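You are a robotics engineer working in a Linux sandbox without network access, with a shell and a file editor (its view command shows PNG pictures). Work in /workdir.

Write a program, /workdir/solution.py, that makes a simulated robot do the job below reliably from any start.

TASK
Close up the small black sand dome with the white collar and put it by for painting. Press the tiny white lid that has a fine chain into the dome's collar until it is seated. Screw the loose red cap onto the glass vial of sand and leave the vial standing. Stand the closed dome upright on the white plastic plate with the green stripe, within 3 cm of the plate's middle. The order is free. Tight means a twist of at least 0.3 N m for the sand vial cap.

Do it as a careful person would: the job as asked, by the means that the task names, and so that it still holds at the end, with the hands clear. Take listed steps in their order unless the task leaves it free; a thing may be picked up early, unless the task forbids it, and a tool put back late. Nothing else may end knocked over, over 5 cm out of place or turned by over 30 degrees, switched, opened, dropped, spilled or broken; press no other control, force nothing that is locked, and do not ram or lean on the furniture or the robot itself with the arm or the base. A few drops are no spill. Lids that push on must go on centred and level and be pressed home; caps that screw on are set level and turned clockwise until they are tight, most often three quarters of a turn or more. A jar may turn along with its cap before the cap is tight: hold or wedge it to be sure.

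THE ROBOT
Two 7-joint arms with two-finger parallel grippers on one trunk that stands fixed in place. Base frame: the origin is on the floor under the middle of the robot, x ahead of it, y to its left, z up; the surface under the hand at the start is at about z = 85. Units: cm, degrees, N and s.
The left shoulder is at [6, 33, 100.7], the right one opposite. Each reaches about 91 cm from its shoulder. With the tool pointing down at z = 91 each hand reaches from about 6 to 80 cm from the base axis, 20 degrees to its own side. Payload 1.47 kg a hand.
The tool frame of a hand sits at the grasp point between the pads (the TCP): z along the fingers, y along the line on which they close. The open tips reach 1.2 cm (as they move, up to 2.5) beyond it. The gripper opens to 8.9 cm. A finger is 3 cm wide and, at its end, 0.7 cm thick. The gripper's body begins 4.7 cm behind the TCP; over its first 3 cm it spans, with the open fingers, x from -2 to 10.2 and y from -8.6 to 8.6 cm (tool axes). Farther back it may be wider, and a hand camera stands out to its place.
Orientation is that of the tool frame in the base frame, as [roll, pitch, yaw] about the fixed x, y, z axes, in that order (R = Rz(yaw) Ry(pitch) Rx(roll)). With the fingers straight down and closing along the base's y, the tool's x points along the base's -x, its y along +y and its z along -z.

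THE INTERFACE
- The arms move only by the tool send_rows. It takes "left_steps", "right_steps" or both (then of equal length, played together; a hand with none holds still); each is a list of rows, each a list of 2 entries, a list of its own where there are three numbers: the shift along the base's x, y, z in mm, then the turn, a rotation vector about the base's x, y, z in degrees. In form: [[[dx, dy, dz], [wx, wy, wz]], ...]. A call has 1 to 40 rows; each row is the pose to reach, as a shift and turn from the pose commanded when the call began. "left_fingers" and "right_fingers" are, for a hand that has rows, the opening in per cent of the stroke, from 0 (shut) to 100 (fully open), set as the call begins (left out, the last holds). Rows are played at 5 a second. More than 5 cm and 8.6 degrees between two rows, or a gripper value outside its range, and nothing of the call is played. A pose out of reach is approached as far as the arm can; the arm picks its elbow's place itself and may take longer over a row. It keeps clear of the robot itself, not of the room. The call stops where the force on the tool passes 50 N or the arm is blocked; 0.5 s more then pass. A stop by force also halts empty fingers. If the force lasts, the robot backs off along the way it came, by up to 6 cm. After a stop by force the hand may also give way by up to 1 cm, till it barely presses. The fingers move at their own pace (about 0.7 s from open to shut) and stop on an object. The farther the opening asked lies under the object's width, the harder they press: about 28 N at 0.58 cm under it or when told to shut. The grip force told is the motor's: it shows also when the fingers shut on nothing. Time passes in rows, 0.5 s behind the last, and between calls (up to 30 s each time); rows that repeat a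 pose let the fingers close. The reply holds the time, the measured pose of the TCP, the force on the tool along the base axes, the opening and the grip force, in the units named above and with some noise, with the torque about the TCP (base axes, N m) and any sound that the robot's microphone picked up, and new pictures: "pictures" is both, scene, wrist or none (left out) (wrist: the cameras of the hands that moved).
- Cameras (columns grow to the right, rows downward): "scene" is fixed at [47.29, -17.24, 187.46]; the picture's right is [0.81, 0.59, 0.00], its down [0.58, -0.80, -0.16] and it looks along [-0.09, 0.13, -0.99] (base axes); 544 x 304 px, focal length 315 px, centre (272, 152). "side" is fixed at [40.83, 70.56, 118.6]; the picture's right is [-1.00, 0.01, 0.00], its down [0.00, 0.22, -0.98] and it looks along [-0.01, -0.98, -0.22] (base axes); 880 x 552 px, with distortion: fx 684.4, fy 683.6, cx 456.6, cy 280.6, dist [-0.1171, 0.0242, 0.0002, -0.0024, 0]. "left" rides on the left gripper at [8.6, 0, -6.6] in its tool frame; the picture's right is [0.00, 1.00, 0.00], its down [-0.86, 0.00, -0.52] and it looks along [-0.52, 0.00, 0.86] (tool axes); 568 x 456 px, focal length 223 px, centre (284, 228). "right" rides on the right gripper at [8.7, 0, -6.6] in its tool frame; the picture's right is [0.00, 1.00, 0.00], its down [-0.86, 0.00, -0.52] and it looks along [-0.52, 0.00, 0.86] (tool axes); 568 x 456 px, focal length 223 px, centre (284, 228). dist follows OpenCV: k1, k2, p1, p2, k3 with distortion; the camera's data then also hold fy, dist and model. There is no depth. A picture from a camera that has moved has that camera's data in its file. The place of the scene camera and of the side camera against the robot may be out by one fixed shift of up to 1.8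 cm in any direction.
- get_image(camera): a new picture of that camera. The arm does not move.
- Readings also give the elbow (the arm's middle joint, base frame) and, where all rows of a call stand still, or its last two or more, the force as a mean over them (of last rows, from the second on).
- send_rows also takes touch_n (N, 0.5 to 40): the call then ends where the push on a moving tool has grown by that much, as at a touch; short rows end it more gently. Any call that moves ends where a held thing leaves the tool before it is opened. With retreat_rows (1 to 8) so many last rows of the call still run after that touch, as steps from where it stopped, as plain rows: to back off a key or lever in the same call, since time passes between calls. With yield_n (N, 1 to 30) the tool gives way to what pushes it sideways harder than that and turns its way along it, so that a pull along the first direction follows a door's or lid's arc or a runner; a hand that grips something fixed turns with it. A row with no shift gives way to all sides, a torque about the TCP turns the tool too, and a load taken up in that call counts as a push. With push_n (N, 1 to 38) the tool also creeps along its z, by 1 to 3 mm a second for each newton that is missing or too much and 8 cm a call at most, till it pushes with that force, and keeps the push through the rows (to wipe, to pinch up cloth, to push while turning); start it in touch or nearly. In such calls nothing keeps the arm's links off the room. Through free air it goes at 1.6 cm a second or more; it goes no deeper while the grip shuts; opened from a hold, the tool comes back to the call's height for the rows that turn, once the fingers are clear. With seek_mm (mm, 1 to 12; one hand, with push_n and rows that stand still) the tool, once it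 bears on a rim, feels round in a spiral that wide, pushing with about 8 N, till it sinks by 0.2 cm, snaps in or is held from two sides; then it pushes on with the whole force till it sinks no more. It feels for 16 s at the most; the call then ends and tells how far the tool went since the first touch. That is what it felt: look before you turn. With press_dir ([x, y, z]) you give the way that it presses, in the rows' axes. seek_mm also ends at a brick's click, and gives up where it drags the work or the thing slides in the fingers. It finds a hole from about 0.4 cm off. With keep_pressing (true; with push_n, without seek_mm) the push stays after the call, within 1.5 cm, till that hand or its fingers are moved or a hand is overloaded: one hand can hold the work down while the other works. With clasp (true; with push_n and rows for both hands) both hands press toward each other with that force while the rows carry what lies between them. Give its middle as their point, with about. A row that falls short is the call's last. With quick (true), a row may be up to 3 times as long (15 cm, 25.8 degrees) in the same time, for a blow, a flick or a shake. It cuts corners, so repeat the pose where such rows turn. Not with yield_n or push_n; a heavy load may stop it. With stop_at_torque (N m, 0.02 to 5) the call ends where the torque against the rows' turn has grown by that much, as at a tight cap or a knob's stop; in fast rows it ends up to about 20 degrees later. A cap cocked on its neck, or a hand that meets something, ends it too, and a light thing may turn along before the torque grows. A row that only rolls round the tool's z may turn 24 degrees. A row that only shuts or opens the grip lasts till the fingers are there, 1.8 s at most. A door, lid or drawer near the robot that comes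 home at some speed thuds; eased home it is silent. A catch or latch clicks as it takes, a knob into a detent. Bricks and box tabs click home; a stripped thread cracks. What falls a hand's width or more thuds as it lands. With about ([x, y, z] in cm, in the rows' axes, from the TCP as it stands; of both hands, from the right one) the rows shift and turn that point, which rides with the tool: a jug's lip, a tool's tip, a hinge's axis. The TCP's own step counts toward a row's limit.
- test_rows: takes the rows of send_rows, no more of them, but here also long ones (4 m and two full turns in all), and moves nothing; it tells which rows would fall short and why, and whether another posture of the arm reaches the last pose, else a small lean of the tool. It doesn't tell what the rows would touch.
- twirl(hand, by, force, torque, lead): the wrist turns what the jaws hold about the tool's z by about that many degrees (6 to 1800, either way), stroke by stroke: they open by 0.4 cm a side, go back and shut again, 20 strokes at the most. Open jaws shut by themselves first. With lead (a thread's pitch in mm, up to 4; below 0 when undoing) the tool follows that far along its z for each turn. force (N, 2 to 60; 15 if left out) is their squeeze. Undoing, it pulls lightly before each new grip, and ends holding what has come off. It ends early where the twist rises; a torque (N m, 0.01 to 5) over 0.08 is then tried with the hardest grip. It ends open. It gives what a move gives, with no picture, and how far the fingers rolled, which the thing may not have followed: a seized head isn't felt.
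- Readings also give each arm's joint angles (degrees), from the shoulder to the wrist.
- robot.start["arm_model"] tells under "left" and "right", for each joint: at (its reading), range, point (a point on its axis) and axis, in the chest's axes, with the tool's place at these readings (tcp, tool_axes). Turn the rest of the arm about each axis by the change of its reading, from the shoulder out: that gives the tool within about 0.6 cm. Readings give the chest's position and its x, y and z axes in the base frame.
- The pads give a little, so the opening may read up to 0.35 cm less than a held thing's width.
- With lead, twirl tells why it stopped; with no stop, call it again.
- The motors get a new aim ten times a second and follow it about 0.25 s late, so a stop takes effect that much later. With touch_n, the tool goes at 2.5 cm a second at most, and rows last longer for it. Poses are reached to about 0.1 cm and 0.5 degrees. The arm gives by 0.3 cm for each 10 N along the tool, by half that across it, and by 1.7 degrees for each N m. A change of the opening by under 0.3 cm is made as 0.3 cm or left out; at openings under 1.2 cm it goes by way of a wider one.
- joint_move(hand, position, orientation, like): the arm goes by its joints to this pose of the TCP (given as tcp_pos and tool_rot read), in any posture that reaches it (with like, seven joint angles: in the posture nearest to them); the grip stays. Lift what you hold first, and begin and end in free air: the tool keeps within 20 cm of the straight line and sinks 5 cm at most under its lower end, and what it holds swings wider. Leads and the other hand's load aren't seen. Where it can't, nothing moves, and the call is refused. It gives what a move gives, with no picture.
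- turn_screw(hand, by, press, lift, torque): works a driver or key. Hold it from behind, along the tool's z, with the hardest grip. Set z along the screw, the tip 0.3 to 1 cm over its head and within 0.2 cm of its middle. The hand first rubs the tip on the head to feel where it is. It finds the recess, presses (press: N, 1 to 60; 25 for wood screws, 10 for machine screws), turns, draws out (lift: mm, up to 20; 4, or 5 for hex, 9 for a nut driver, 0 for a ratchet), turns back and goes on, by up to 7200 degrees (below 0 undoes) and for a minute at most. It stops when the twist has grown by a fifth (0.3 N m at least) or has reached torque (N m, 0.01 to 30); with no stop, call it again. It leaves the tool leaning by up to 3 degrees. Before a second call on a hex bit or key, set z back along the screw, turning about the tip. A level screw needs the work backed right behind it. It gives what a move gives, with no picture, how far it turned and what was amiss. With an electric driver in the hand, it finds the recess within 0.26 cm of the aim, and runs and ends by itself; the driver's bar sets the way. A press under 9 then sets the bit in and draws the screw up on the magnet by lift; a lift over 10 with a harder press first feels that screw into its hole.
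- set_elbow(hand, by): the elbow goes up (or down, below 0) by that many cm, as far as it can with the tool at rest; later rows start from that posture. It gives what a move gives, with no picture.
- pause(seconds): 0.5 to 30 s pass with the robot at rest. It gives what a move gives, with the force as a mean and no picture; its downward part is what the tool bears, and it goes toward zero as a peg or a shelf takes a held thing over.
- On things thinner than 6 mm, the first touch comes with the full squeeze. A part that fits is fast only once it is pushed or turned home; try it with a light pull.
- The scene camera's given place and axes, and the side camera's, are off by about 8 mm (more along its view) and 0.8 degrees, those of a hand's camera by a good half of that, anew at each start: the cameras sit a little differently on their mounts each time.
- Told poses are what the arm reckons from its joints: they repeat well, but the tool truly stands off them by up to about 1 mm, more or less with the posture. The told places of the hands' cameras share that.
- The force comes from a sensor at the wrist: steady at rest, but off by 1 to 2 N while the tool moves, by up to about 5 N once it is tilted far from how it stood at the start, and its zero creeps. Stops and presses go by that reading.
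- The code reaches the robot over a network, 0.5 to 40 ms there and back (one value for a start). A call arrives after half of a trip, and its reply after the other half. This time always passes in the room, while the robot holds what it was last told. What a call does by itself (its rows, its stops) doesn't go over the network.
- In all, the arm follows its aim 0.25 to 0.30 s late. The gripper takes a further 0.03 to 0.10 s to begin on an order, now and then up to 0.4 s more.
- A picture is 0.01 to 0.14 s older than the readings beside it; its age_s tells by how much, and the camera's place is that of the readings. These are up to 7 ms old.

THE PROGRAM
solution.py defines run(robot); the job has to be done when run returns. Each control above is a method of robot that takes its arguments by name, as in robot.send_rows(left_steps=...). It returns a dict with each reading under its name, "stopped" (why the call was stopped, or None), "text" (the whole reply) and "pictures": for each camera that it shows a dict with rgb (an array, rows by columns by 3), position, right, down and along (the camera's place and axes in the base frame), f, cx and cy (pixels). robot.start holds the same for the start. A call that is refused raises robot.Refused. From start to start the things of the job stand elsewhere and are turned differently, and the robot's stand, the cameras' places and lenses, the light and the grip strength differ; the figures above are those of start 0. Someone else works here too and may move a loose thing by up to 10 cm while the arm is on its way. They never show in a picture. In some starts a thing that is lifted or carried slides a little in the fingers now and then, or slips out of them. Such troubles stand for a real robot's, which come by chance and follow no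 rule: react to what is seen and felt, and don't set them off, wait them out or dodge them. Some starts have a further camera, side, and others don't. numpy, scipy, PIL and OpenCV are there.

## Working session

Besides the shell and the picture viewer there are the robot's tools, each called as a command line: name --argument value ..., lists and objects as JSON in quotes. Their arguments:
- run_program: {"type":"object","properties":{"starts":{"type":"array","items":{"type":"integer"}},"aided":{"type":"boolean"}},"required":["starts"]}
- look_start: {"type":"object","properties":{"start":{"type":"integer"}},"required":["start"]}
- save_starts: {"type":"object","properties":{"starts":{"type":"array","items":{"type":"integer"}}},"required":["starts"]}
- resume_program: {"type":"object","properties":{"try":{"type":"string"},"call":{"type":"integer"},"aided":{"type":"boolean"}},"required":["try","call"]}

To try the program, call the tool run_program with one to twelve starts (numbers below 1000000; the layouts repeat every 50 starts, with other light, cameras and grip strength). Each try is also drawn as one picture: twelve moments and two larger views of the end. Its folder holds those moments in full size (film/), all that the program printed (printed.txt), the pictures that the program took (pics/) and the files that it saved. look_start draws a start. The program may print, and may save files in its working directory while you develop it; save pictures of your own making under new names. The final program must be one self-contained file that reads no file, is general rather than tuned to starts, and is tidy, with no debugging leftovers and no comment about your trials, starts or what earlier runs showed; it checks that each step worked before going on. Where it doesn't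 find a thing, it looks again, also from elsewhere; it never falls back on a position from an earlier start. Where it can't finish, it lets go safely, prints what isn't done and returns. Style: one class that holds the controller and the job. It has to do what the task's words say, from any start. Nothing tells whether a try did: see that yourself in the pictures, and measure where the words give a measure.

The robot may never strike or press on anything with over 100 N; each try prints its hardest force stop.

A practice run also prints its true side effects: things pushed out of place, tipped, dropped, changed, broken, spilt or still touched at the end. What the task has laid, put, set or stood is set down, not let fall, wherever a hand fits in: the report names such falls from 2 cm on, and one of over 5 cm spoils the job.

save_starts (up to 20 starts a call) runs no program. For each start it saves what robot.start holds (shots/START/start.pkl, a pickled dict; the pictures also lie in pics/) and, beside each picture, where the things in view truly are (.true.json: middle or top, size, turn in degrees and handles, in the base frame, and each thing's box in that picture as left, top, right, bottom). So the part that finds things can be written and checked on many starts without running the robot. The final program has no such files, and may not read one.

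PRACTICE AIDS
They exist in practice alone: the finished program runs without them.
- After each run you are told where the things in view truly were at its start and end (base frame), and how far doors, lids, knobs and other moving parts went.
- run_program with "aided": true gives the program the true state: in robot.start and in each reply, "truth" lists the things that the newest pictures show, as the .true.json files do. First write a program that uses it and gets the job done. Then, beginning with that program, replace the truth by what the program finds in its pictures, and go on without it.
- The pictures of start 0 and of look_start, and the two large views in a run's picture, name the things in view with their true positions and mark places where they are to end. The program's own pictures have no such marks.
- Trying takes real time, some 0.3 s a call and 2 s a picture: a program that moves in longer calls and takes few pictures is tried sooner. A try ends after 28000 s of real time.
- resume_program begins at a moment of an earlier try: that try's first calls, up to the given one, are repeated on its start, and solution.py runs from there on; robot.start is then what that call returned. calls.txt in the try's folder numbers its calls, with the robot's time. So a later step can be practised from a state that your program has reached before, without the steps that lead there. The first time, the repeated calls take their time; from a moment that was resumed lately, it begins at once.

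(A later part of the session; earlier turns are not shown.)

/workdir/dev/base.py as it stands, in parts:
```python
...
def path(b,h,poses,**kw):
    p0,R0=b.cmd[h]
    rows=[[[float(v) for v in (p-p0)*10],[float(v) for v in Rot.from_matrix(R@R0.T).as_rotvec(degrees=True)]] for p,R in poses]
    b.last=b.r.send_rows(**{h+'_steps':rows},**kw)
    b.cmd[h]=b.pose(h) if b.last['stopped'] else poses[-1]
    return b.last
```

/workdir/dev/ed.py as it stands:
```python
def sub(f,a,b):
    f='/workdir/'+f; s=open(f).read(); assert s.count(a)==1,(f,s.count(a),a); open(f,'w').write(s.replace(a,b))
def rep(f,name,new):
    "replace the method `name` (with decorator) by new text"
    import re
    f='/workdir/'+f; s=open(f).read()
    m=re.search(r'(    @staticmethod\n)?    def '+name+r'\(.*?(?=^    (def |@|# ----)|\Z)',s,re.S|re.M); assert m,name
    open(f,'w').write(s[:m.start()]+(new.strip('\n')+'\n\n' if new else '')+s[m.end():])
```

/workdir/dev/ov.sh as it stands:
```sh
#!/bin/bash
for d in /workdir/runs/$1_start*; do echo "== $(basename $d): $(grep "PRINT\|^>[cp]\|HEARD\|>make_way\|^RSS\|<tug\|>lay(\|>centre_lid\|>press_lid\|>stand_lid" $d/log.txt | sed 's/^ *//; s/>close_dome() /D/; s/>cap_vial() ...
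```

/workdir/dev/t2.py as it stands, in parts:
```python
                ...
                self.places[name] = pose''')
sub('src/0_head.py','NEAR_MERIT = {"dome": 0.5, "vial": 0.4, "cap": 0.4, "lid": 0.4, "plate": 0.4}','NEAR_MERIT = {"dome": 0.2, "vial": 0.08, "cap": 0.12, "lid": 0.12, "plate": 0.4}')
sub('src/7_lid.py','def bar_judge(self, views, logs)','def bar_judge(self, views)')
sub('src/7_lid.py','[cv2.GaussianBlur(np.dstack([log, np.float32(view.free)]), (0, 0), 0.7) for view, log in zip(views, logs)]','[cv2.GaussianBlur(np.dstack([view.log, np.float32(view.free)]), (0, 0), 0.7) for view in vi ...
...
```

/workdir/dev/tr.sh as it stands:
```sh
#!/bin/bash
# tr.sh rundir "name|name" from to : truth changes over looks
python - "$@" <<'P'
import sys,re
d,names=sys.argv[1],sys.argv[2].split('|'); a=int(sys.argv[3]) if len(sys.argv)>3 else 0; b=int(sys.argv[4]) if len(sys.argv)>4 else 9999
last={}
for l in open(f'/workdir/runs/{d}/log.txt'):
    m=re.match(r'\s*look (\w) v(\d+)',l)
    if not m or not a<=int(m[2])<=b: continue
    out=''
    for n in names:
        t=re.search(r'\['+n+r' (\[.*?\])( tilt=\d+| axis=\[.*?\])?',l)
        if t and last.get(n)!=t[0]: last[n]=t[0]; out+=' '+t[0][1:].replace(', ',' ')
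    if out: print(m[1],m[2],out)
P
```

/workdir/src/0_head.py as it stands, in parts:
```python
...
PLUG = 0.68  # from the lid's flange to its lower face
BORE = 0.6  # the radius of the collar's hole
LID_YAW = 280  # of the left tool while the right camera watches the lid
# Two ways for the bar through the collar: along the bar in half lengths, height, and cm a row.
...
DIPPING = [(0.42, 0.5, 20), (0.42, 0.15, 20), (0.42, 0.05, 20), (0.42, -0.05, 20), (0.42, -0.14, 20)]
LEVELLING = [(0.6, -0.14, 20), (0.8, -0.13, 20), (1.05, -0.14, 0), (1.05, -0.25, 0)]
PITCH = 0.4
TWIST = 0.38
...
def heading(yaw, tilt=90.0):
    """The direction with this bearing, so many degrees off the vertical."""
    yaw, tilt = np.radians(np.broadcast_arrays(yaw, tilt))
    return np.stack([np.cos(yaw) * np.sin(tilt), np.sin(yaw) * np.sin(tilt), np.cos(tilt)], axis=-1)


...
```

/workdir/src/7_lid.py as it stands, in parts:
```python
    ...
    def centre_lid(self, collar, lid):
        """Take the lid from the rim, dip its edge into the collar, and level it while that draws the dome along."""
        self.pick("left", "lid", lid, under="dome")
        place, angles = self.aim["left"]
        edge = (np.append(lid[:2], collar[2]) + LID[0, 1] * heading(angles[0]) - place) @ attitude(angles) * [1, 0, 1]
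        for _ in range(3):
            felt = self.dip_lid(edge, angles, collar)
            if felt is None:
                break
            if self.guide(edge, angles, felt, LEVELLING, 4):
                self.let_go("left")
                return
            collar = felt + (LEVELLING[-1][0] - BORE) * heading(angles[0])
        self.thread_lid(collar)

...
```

```bash
cd /workdir; cat dev/mk.sh; cat dev/e34.py; cat dev/ov2.sh; cat dev/cl.sh; ls runs | tail -20
```

```text
#!/bin/bash
# mk.sh [experiment file]  -> solution.py with dev wrapper ; mk.sh final -> clean
cd /workdir
if [ "$1" = final ]; then cat src/*.py > solution.py; else cat src/*.py dev/wrap.py $1 > solution.py; fi
python -m py_compile solution.py && python -m pyflakes solution.py 2>/dev/null | head; wc -l solution.py

CASES={46:('073_start157',[46.03,-1.53,89.27],[46.41,-1.17,89.94,42.38,0]),
 52:('073_start156',[52.48,4.48,89.39],[52.89,4.8,90.09,113.25,0]),
 54:('073_start154',[54.5,8.61,89.33],[54.88,8.85,90.04,61.76,0])}
VAR=dict(
 A=[(0.6,-0.14,20),(0.8,-0.13,20),(1.05,-0.14,0),(1.05,-0.25,0)],
 B=[(0.6,-0.14,20),(0.8,-0.13,20),(0.93,-0.13,10),(1.05,-0.14,0),(1.05,-0.25,0)],
 C=[(0.6,-0.16,20),(0.8,-0.21,20),(1.05,-0.22,0),(1.05,-0.27,0)],
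 D=[(0.6,-0.16,20),(1.0,-0.21,20),(1.05,-0.2,10),(1.1,-0.2,0),(1.1,-0.27,0)])
GRID=[(0,l,h) for h in (0.05,0,-0.05) for l in (0,0.12,-0.12)]
def tr(J,n):
    J.robot.get_image(camera='left'); return np.array(J.robot.T[n]['centre'])
def main(J):
    global SHOW; SHOW=('dome','lid')
    d,collar,lid=CASES[CASE]
    restore(J,d); collar=np.array(collar); lid=np.array(lid); J.rim=collar[2]; J.places={'dome':np.append(collar,[0,0])}; J.map_room()
    J.pick('left','lid',lid,under='dome')
    place, angles = J.aim['left']; m=J.pose('left')[0]
    edge = (np.append(lid[:2], collar[2]) + LID[0, 1] * heading(angles[0]) - place) @ attitude(angles) * [1, 0, 1]
    ah,la=heading(angles[0]),heading(angles[0]+90)
    offs=[]; log('== pick',m-place)
    for k in range(4):
        J.shift('left',0.1*UP+0.025*np.array([1,1,0]),hold=3)
        offs.append((tr(J,'chained dome lid')-(J.aim['left'][0]+attitude(angles)@edge-0.56*ah))[:2])
    off=np.mean(offs,0); log('== off',off); home=None
    for e in GRID:
        for name,path in VAR.items():
            J.shift('left',0.6*UP,step=0.2,hold=3)
            dome=tr(J,'sand dome')[:2]; c=np.append(dome-off,collar[2]); home=c if home is None else home
            o=c+e[0]*ah+e[1]*la+e[2]*UP
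            ok=J.guide(edge,angles,o,DIPPING,1.5); f0=J.state['left_contact_force'][2]; fs=[]
            if ok:
                for wp in path:
                    J.guide(edge,angles,o,[wp],4); fs.append(J.state['left_contact_force'][2])
                    if fs[-1]>4: break
            z=J.pose('left')[0][2]-collar[2]-edge[2]
            l=tr(J,'chained dome lid'); dm=np.array(J.robot.T['sand dome']['centre'])
            good=ok and np.linalg.norm((l-dm)[:2])<0.15 and l[2]<89.75
            log('==',name,e,'OK ' if good else 'BAD' if ok else 'dip',f0,fs,f'z{z:.2f} lid-dome',np.array([(l-dm)@ah,(l-dm)@la]),l[2],'drag',np.array([(dm[:2]-dome)@ah[:2],(dm[:2]-dome)@la[:2]]))
            if good:
                back=(home-c)@ah-0.5
                J.shift('left',back*ah,step=0.1)
    J.let_go('left')
CASE=46
#!/bin/bash
/workdir/dev/ov.sh $1 | cut -c1-700
for d in /workdir/runs/$1_start*; do echo "$(basename $d | sed 's/.*start//') guide $(grep "<guide" $d/log.txt | sed 's/.*= \(.\).*/\1/' | tr -d '\n') push $(grep "<push_down" $d/log.txt | sed 's/.*= \([-0-9.]*\).*/\1/' | tr '\n' ' ') rim $(grep "<feel_collar" $d/log.txt | sed 's/.* \(8[0-9.]*\) *\].*/\1/' | tr '\n' ' ') T $(python -c "import pickle;print(round(pickle.load(open('$d/state.pkl','rb'))['table'],2))") $(/workdir/dev/tr.sh $(basename $d) lid | tail -1 | cut -d' ' -f4-) $(/workdir/dev/tr.sh $(basename $d) cap | tail -1| cut -d' ' -f4-)"; done
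#!/bin/bash
# compact view of centring
awk '/>close_dome/{c=1} />cap_vial/{exit} c' /workdir/runs/$1/log.txt | awk '/>centre_lid/{f=1} f' | grep "centre_lid(\|<lid_on\|>guide\|mv l\|<guide\|holds\|look l\|<locate\|push_down =\|HEARD" | sed 's/  */ /g; s/\[ /[/g; s/ ([0-9.]*s)$//; s/.*>guide(\(\[[^]]*\]\),\[[^]]*\],\(\[[^]]*\]\),((\([0-9.]*\).*/guide \3 \1 \2/; s/ mv l #[0-9]* \[\(.*\)\] \[.*\] F \[.*, \(.*\)\] Tz.* g [0-9.]* \([0-9.]*\).*/    \1 F\2 g\3/; s/ look l v[0-9]* .*\(\[dome [^]]*\] tilt=[0-9]*\]\).*\(\[lid [^]]*\] tilt=[0-9]*\]\).*/\1 \2/' | grep -v "look l" | uniq | awk '/^    /{printf "%s |", $0; next} {print}' | sed 's/  */ /g' | cut -c1-260
064_start125
065_start125
066_start125
067_start123
068_start124
069_start123
070_start124
071_start125
072_start125
073_start150
073_start151
073_start152
073_start153
073_start154
073_start155
073_start156
073_start157
074_start157
075_start157
076_start157
```

```bash
cd /workdir; python - <<'E'
import sys; sys.path.insert(0,'dev')
from ed import *
sub('dev/e34.py',""" A=[(0.6,-0.14,20),(0.8,-0.13,20),(1.05,-0.14,0),(1.05,-0.25,0)],
 B=[(0.6,-0.14,20),(0.8,-0.13,20),(0.93,-0.13,10),(1.05,-0.14,0),(1.05,-0.25,0)],
 C=[(0.6,-0.16,20),(0.8,-0.21,20),(1.05,-0.22,0),(1.05,-0.27,0)],
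""","")
sub('dev/e34.py',"CASE=46","CASE=52")
E
dev/mk.sh dev/e34.py; grep "^==" runs/076_start157/log.txt | cut -c1-170
```

```text
1488 solution.py
== pick [-0.02  0.03  0.05]
== off [ 0.1  -0.07]
== A (0, 0, 0.05) BAD 0.1 [0.1, 0.2, 2.6, 3.5] z0.03 lid-dome [ 0.49 -0.11] 89.8 drag [-0.06  0.08]
== B (0, 0, 0.05) BAD 0.2 [-0.1, 0.0, 0.2, 2.4, 3.6] z0.02 lid-dome [ 0.41 -0.18] 89.8 drag [0.01 0.14]
== C (0, 0, 0.05) OK  0.2 [0.4, 0.0, -0.2, 0.1] z-0.21 lid-dome [0.08 0.06] 89.6 drag [ 0.42 -0.04]
== D (0, 0, 0.05) BAD 0.0 [0.0, 0.1, -0.3, 0.0, -0.1] z-0.18 lid-dome [0.22 0.05] 89.6 drag [ 0.42 -0.04]
== A (0, 0.12, 0.05) BAD 0.1 [0.2, 0.5, 2.5, 4.1] z0.02 lid-dome [0.15 0.13] 89.8 drag [0.22 0.05]
== B (0, 0.12, 0.05) dip 2.6 [] z0.08 lid-dome [0.01 0.14] 90.0 drag [0. 0.]
== C (0, 0.12, 0.05) OK  0.0 [0.0, -0.3, -0.1, -0.1] z-0.13 lid-dome [ 0.14 -0.01] 89.7 drag [0.43 0.1 ]
== D (0, 0.12, 0.05) dip 2.7 [] z0.08 lid-dome [-0.06  0.08] 90.0 drag [0.08 0.06]
== A (0, -0.12, 0.05) BAD -0.1 [0.1, -0.2, 2.5, 3.7] z0.03 lid-dome [ 0.55 -0.19] 89.8 drag [-0.06  0.08]
== B (0, -0.12, 0.05) BAD -0.1 [-0.1, 0.1, -0.1, 2.9, 4.7] z0.01 lid-dome [ 0.49 -0.11] 89.8 drag [0. 0.]
== C (0, -0.12, 0.05) BAD 1.0 [2.3, 2.3, 3.7, 3.6] z0.04 lid-dome [ 0.13 -0.15] 89.8 drag [0.29 0.12]
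== D (0, -0.12, 0.05) OK  0.1 [0.1, -0.3, 0.1, -0.1, 0.5] z-0.17 lid-dome [ 0.14 -0.01] 89.6 drag [ 0.35 -0.1 ]
== A (0, 0, 0) BAD -0.1 [-0.1, -0.2, 2.7, 4.0] z0.01 lid-dome [0.22 0.05] 89.8 drag [ 0.28 -0.02]
== B (0, 0, 0) BAD -0.3 [0.2, -0.5, 1.1, 2.1, 3.4] z0.00 lid-dome [ 0.35 -0.1 ] 89.8 drag [0.01 0.14]
== C (0, 0, 0) OK  -0.2 [-0.5, -0.2, -0.7, -0.4] z-0.25 lid-dome [0.08 0.06] 89.6 drag [ 0.42 -0.04]
== D (0, 0, 0) OK  -0.4 [-0.2, -0.3, -0.1, -0.2, -0.3] z-0.17 lid-dome [ 0.06 -0.08] 89.6 drag [0.5  0.03]
== A (0, 0.12, 0) OK  -0.4 [-0.2, 0.0, -0.3, -0.2] z-0.17 lid-dome [ 0.14 -0.01] 89.6 drag [0.29 0.12]
== B (0, 0.12, 0) BAD -0.2 [-0.5, -0.3, -0.4, -0.3, -0.4] z-0.18 lid-dome [0.22 0.05] 89.6 drag [0.29 0.12]
== C (0, 0.12, 0) OK  -0.5 [-0.5, -0.5, -0.6, -0.6] z-0.22 lid-dome [-0.06  0.08] 89.6 drag [0.5  0.03]
== D (0, 0.12, 0) dip 2.2 [] z0.04 lid-dome [-0.13  0.15] 90.0 drag [ 0.14 -0.01]
== A (0, -0.12, 0) BAD -0.3 [0.0, 0.0, -0.3, 0.0] z-0.19 lid-dome [0.22 0.05] 89.6 drag [ 0.27 -0.17]
== B (0, -0.12, 0) BAD -0.3 [1.9, 0.0, 1.9, 3.8, 4.6] z0.04 lid-dome [ 0.21 -0.09] 89.9 drag [ 0.14 -0.01]
== C (0, -0.12, 0) BAD 0.2 [2.2, 2.5, 3.8, 4.8] z0.05 lid-dome [ 0.05 -0.22] 89.9 drag [0.29 0.12]
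== D (0, -0.12, 0) BAD -0.4 [-0.6, -0.3, -0.6, -0.4, -0.6] z-0.18 lid-dome [0.36 0.04] 89.7 drag [ 0.21 -0.09]
== A (0, 0, -0.05) BAD -0.9 [-0.7, -0.4, -0.7, 0.4] z-0.19 lid-dome [ 0.28 -0.02] 89.6 drag [ 0.14 -0.01]
== B (0, 0, -0.05) BAD -0.4 [-0.4, -0.2, -0.5, -0.2, 0.7] z-0.23 lid-dome [0.22 0.05] 89.6 drag [ 0.28 -0.02]
== C (0, 0, -0.05) OK  -0.5 [-0.4, -0.5, 0.0, 1.5] z-0.23 lid-dome [ 0.14 -0.01] 89.6 drag [ 0.28 -0.02]
== D (0, 0, -0.05) BAD -0.2 [0.1, -0.3, -0.5, 0.0, 1.9] z-0.21 lid-dome [0.22 0.05] 89.6 drag [ 0.28 -0.02]
== A (0, 0.12, -0.05) dip 2.3 [] z0.01 lid-dome [0.09 0.21] 90.0 drag [0. 0.]
== B (0, 0.12, -0.05) dip 2.2 [] z0.01 lid-dome [0.01 0.14] 90.0 drag [0. 0.]
== C (0, 0.12, -0.05) dip 2.6 [] z0.01 lid-dome [0.01 0.14] 90.0 drag [0. 0.]
== D (0, 0.12, -0.05) dip 2.6 [] z0.00 lid-dome [0.01 0.14] 90.0 drag [0. 0.]
== A (0, -0.12, -0.05) BAD -0.1 [0.3, 1.9, 4.4] z0.06 lid-dome [ 0.14 -0.01] 89.9 drag [ 0.28 -0.02]
== B (0, -0.12, -0.05) BAD 0.4 [0.1, 0.1, 2.8, 3.7, 5.4] z0.04 lid-dome [ 0.06 -0.08] 89.9 drag [ 0.28 -0.02]
== C (0, -0.12, -0.05) OK  0.0 [0.1, -0.1, 0.5, 0.8] z-0.22 lid-dome [ 0.14 -0.01] 89.6 drag [ 0.27 -0.17]
== D (0, -0.12, -0.05) OK  0.3 [2.5, -0.1, -0.2, -0.1, 1.1] z-0.23 lid-dome [0.08 0.06] 89.6 drag [ 0.41 -0.18]
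```

resume_program --try "073_start156" --call 95 --aided true

```text
start 156: the program ran to its end; ended at 492 s after 120 calls; force stops 0; side effects: none; picture: runs/077_start156/film.png
truly, at the start (base frame, cm): sand dome middle [52.3, 4.6, 87.2], turned -109.0 degrees; sand vial middle [41.9, 1.8, 88.3], turned 29.0 degrees; styrene plate middle [35.5, 14.5, 85.2], turned -54.0 degrees; sand vial cap middle [51.0, -13.0, 85.5], turned -90.0 degrees; needle file middle [56.7, 43.5, 85.1], turned -86.0 degrees; brass wire offcut middle [56.0, 6.5, 85.2], turned -88.0 degrees; pin vice middle [56.7, -5.3, 85.4], turned 84.0 degrees; ruled memo pad middle [64.7, 23.5, 85.2], turned -128.0 degrees; red marking pen middle [63.7, 32.6, 85.3], turned 136.0 degrees; steam dome middle [69.4, 20.6, 89.4], turned -124.0 degrees; fine paint brush middle [59.9, -17.3, 85.3], turned 82.0 degrees; lid chain toggle middle [66.9, 25.4, 85.6], turned to -9.2 degrees (shut 0.0, open 110.0); glue cap middle [72.2, 28.7, 92.0], turned -78.0 degrees; chained dome lid middle [68.6, 26.3, 86.0], turned 19.0 degrees; small parts bag middle [67.4, 31.4, 85.2]; silicone lid mould middle [63.0, 45.0, 86.6], turned -90.0 degrees
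truly, at the end (base frame, cm): sand dome middle [52.2, 4.4, 87.2], turned -99.0 degrees; sand vial middle [41.9, 1.8, 88.3], turned 29.0 degrees; styrene plate middle [35.5, 14.5, 85.2], turned -54.0 degrees; chained dome lid middle [52.5, 4.5, 89.8], turned -88.0 degrees; lid chain toggle middle [52.4, 4.3, 86.8], turned to 0.0 degrees (shut 0.0, open 110.0); brass wire offcut middle [56.0, 6.5, 85.2], turned -88.0 degrees; pin vice middle [56.7, -5.3, 85.4], turned 84.0 degrees; sand vial cap middle [51.0, -13.0, 85.5], turned -90.0 degrees; steam dome middle [69.4, 20.6, 89.4], turned -124.0 degrees; engine black jar lid middle [70.0, -8.0, 88.8], turned -90.0 degrees; ruled memo pad middle [64.7, 23.5, 85.2], turned -128.0 degrees; engine black paint jar middle [70.0, -8.0, 87.0], turned -90.0 degrees; fine paint brush middle [59.9, -17.3, 85.3], turned 82.0 degrees; soft dusting brush middle [64.5, -19.0, 85.5], turned 96.0 degrees; cement brush cap middle [75.6, 23.7, 88.3], turned -94.0 degrees; red marking pen middle [63.7, 32.6, 85.3], turned 136.0 degrees
truly, parts that move: lid chain toggle turns from 0 (shut) to 110 (open) degrees: -9.2 at the start, -9.8 to 25.7 on the way, 0 at the end; locomotive bell turns from 0 (shut) to 50 (open) degrees: 0 at the start, 0 to 0 on the way, 0 at the end; smokebox door turns from 0 (shut) to 100 (open) degrees: 0 at the start, 0 to 0 on the way, 0 at the end; parts box lid turns from 0 (shut) to 105 (open) degrees: -0 at the start, -0 to -0 on the way, -0 at the end
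```

```bash
cd /workdir; grep "^==" runs/077_start156/log.txt | cut -c1-170
```

```text
== pick [-0.01 -0.08  0.02]
== off [-0.   -0.04]
== D (0, 0, 0.05) OK  -0.5 [-0.5, -0.1, -0.3, -0.4, -0.5] z-0.19 lid-dome [0. 0.] 89.6 drag [ 0.5  -0.05]
== D (0, 0.12, 0.05) OK  -0.2 [-0.6, -0.3, -0.4, -0.4, -0.6] z-0.25 lid-dome [0. 0.] 89.6 drag [0.53 0.09]
== D (0, -0.12, 0.05) BAD 1.1 [2.2, 2.3, 3.0, 4.2] z0.13 lid-dome [-0.09 -0.05] 89.9 drag [ 0.5  -0.05]
== D (0, 0, 0) OK  0.0 [-0.3, -0.4, -0.4, -0.5, -0.6] z-0.18 lid-dome [0. 0.] 89.6 drag [ 0.5  -0.05]
== D (0, 0.12, 0) OK  -0.2 [-0.3, -0.6, -0.5, -0.6, -0.4] z-0.28 lid-dome [-0.05  0.09] 89.5 drag [0.58 0.  ]
== D (0, -0.12, 0) dip 2.1 [] z0.01 lid-dome [-0.12 -0.19] 90.0 drag [0. 0.]
== D (0, 0, -0.05) dip 2.0 [] z-0.02 lid-dome [-0.03 -0.14] 89.9 drag [0. 0.]
== D (0, 0.12, -0.05) OK  0.5 [-0.4, -0.4, -0.2, -0.2, -0.3] z-0.30 lid-dome [0.03 0.14] 89.5 drag [ 0.5  -0.05]
== D (0, -0.12, -0.05) dip 2.2 [] z0.01 lid-dome [-0.07 -0.27] 90.0 drag [0. 0.]
```

```bash
cd /workdir; python - <<'E'
import sys; sys.path.insert(0,'dev')
from ed import *
sub('src/0_head.py',"LEVELLING = [(0.6, -0.14, 20), (0.8, -0.13, 20), (1.05, -0.14, 0), (1.05, -0.25, 0)]\n",
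"LEVELLING = [(0.6, -0.16, 20), (1.0, -0.21, 20), (1.05, -0.2, 10), (1.1, -0.2, 0), (1.1, -0.27, 0)]\nDRAG = 0.4  # how far levelling the lid draws the dome along\n")
sub('src/0_head.py',"BORE = 0.6  # the radius of the collar's hole\n","")
sub('src/7_lid.py',"collar = felt + (LEVELLING[-1][0] - BORE) * heading(angles[0])","collar = felt + DRAG * heading(angles[0])")
E
grep -n BORE src/*.py; dev/mk.sh; cat src/1_arms.py src/9_run.py
```

```text
1447 solution.py
    # ---- the arms ----

    def pose(self, hand):
        return (np.array(self.state[hand + "_tcp_pos"], float),
                Rotation.from_euler("xyz", self.state[hand + "_tool_rot"], degrees=True).as_matrix())

    def gap(self, hand):
        return self.state[hand + "_finger_gap"]

    def aim_here(self, hand):
        place, axes = self.pose(hand)
        angles = Rotation.from_matrix(axes * [-1, 1, -1]).as_euler("ZYX", degrees=True) * [1, -1, 1]
        angles[0] += 360 * np.round((self.aim[hand][1][0] - angles[0]) / 360)
        self.aim[hand] = place, angles

    @staticmethod
    def line(start, goal, step=4.0, turn=8.0):
        """Poses (place and angles in one) that lead straight from start to goal."""
        count = int(max(np.linalg.norm(goal[:3] - start[:3]) / step, np.linalg.norm(goal[3:] - start[3:]) / turn)) + 1
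        return np.linspace(start, goal, count + 1)[1:]

    def follow(self, hand, way, gap=None, hold=1, **options):
        """Go along poses. Returns whether a touch or twist that was asked for ended the move."""
        way = np.vstack([way] + [way[-1]] * hold)
        if gap is not None:
            options[hand + "_fingers"] = float(np.clip(100 * gap / STROKE, 0, 100))
        most = 20 if np.ptp(way[:, 3:], axis=0).sum() > 150 else 40
        for part in np.split(way, range(most, len(way), most)):
            base, back = self.aim[hand][0], attitude(self.aim[hand][1]).T
            rows = [[(10 * (pose[:3] - base)).tolist(),
                     Rotation.from_matrix(attitude(pose[3:]) @ back).as_rotvec(degrees=True).tolist()] for pose in part]
            self.state = self.robot.send_rows(**{hand + "_steps": rows}, **options)
            self.aim[hand] = part[-1, :3], part[-1, 3:]
            stopped, self.sound = self.state["stopped"], self.state.get("heard") or self.sound
            if stopped:
                self.aim_here(hand)
                if "left the tool" in stopped or not options.keys() & {"touch_n", "stop_at_torque"}:
                    raise self.Setback(stopped)
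                return True
        place, axes = self.pose(hand)
        twist = Rotation.from_matrix(axes @ attitude(way[-1, 3:]).T).magnitude()
        if np.linalg.norm(place - way[-1, :3]) > 1.2 or twist > 0.1:
            self.aim_here(hand)
            raise self.Setback(f"the {hand} hand fell short")
        return False

    def move(self, hand, place=None, angles=None, step=4.0, turn=8.0, spot=(0, 0, 0), **options):
        """Bring a spot of the tool frame straight to a place, while the tool turns to these angles."""
        start = np.concatenate(self.aim[hand])
        start[:3] += attitude(start[3:]) @ spot
        goal = np.concatenate([start[:3] if place is None else place, start[3:] if angles is None else angles])
        way = self.line(start, goal, step, turn)
        way[:, :3] -= [attitude(pose[3:]) @ spot for pose in way]
        return self.follow(hand, way, **options)

    def shift(self, hand, by, **options):
        return self.move(hand, self.aim[hand][0] + by, **options)

    def fingers(self, hand, gap):
        self.move(hand, gap=gap, hold=4)

    def holds(self, hand, name):
        width = THINGS[name].width
        return self.state[hand + "_finger_force"] > 3 and 0.85 * width < self.gap(hand) < width + 0.2

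    @staticmethod
    def span(hand, place, angles):
        """The way from the shoulder to the wrist."""
        return place - 24.7 * attitude(angles)[:, 2] - [6, 33 * SIDE[hand], 100.7]

    def spare_reach(self, hand, place, angles):
        span, along = self.span(hand, place, angles), attitude(angles)[:, 2]
        return 62.5 - np.hypot(np.linalg.norm(np.cross(span, along)) - 7.6, span @ along)

    def ease(self, hand, place, height=5):
        """The reach that a hand has to spare over a place on the bench, with its fingers down."""
        return self.spare_reach(hand, np.append(place[:2], self.table + height), np.zeros(3))

    def reaches(self, hand, place, angles):
        return (self.spare_reach(hand, place, angles) > 0 and np.linalg.norm(self.span(hand, place, angles)) > 24
                and 20 <= angles[0] * SIDE[hand] <= 290)

    @staticmethod
    def inward(hand, place):
        """The bearing from a place to the arm's shoulder, counted as for the left arm."""
        return np.degrees(np.arctan2(33 - SIDE[hand] * place[1], 6 - place[0])) % 360

    def straighten(self, hand, place, angles):
        """Go by the joints to the usual posture, with the elbow over the line from the shoulder to the hand."""
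        inward = self.inward(hand, place)
        like = [180 - inward, 10, 0, 100, 0, 90, np.clip(SIDE[hand] * angles[0] - inward, -170, 170)]
        with contextlib.suppress(self.robot.Refused):
            self.state = self.robot.joint_move(
                hand=hand, position=place.tolist(), like=[float(angle) for angle in like],
                orientation=Rotation.from_matrix(attitude(angles)).as_euler("xyz", degrees=True).tolist())
            self.aim[hand] = place, angles
            if self.state["stopped"]:
                self.aim_here(hand)

    def unwind(self, hand):
        """Free an arm whose wrist has flipped or that has run into the end of a joint."""
        joints, (place, angles) = np.array(self.state[hand + "_joint angles"]), self.aim[hand]
        if joints[5] < 0 or abs(joints[::2]).max() > 170:
            eased = angles - [30 * np.sign(joints[6]) * SIDE[hand], 0, 0]
            with contextlib.suppress(self.Setback):
                self.move(hand, np.append(place[:2], self.table + 27), eased)
            self.straighten(hand, *self.rest(hand))

    def rest(self, hand):
        return np.array([32, 40 * SIDE[hand], self.table + 28]), np.array([90.0 * SIDE[hand], 0, 0])

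    def park(self, hand):
        place, angles = self.rest(hand)
        if np.linalg.norm(self.aim[hand][0] - place) > 1:
            self.travel(hand, place, angles)
            joints = self.state[hand + "_joint angles"]
            if abs(joints[2]) > 25 or joints[5] < 0:
                self.straighten(hand, place, angles)

    # ---- the whole job ----

    def recover(self):
        """Free both hands: set down what can be carried, and let go of the rest where it is."""
        self.misses, self.chosen = self.misses + self.chosen, []
        for hand in ("right", "left"):
            held = self.held[hand]
            self.aim_here(hand)
            if held and held.free and self.holds(hand, held.name):
                held.free = False
                self.shift(hand, 1.5 * UP, step=0.4)
            else:
                with contextlib.suppress(self.Setback):
                    self.let_go(hand)
                self.unwind(hand)
        for hand in SIDE:
            if self.held[hand]:
                self.park(OTHER[hand])
                self.lay(hand, self.free_spots(hand, self.aim[hand][0]))
        self.upset = False

    def insist(self, step, rounds):
        """Repeat a step, with a recovery after each setback, till it reports that its work is done."""
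        for _ in range(rounds):
            try:
                if self.upset:
                    self.recover()
                if step():
                    return True
            except (self.Setback, self.robot.Refused, LookupError, ValueError, cv2.error) as trouble:
                print(f"Setback: {trouble}")
                self.upset = True
        return False

    def stand_clear(self):
        for hand in SIDE:
            self.park(hand)
        return True

    def run(self):
        self.insist(self.take_stock, 3)
        steps = [(self.close_dome, "the dome is not closed"), (self.cap_vial, "the vial's cap is not tight"),
                 (self.put_dome_by, "the dome does not stand on the plate")]
        undone = [complaint for step, complaint in steps if not self.insist(step, 20)]
        self.insist(self.stand_clear, 3)
        print("Not done: " + "; ".join(undone) + "." if undone else "All done.")


def run(robot):
    Job(robot).run()
```

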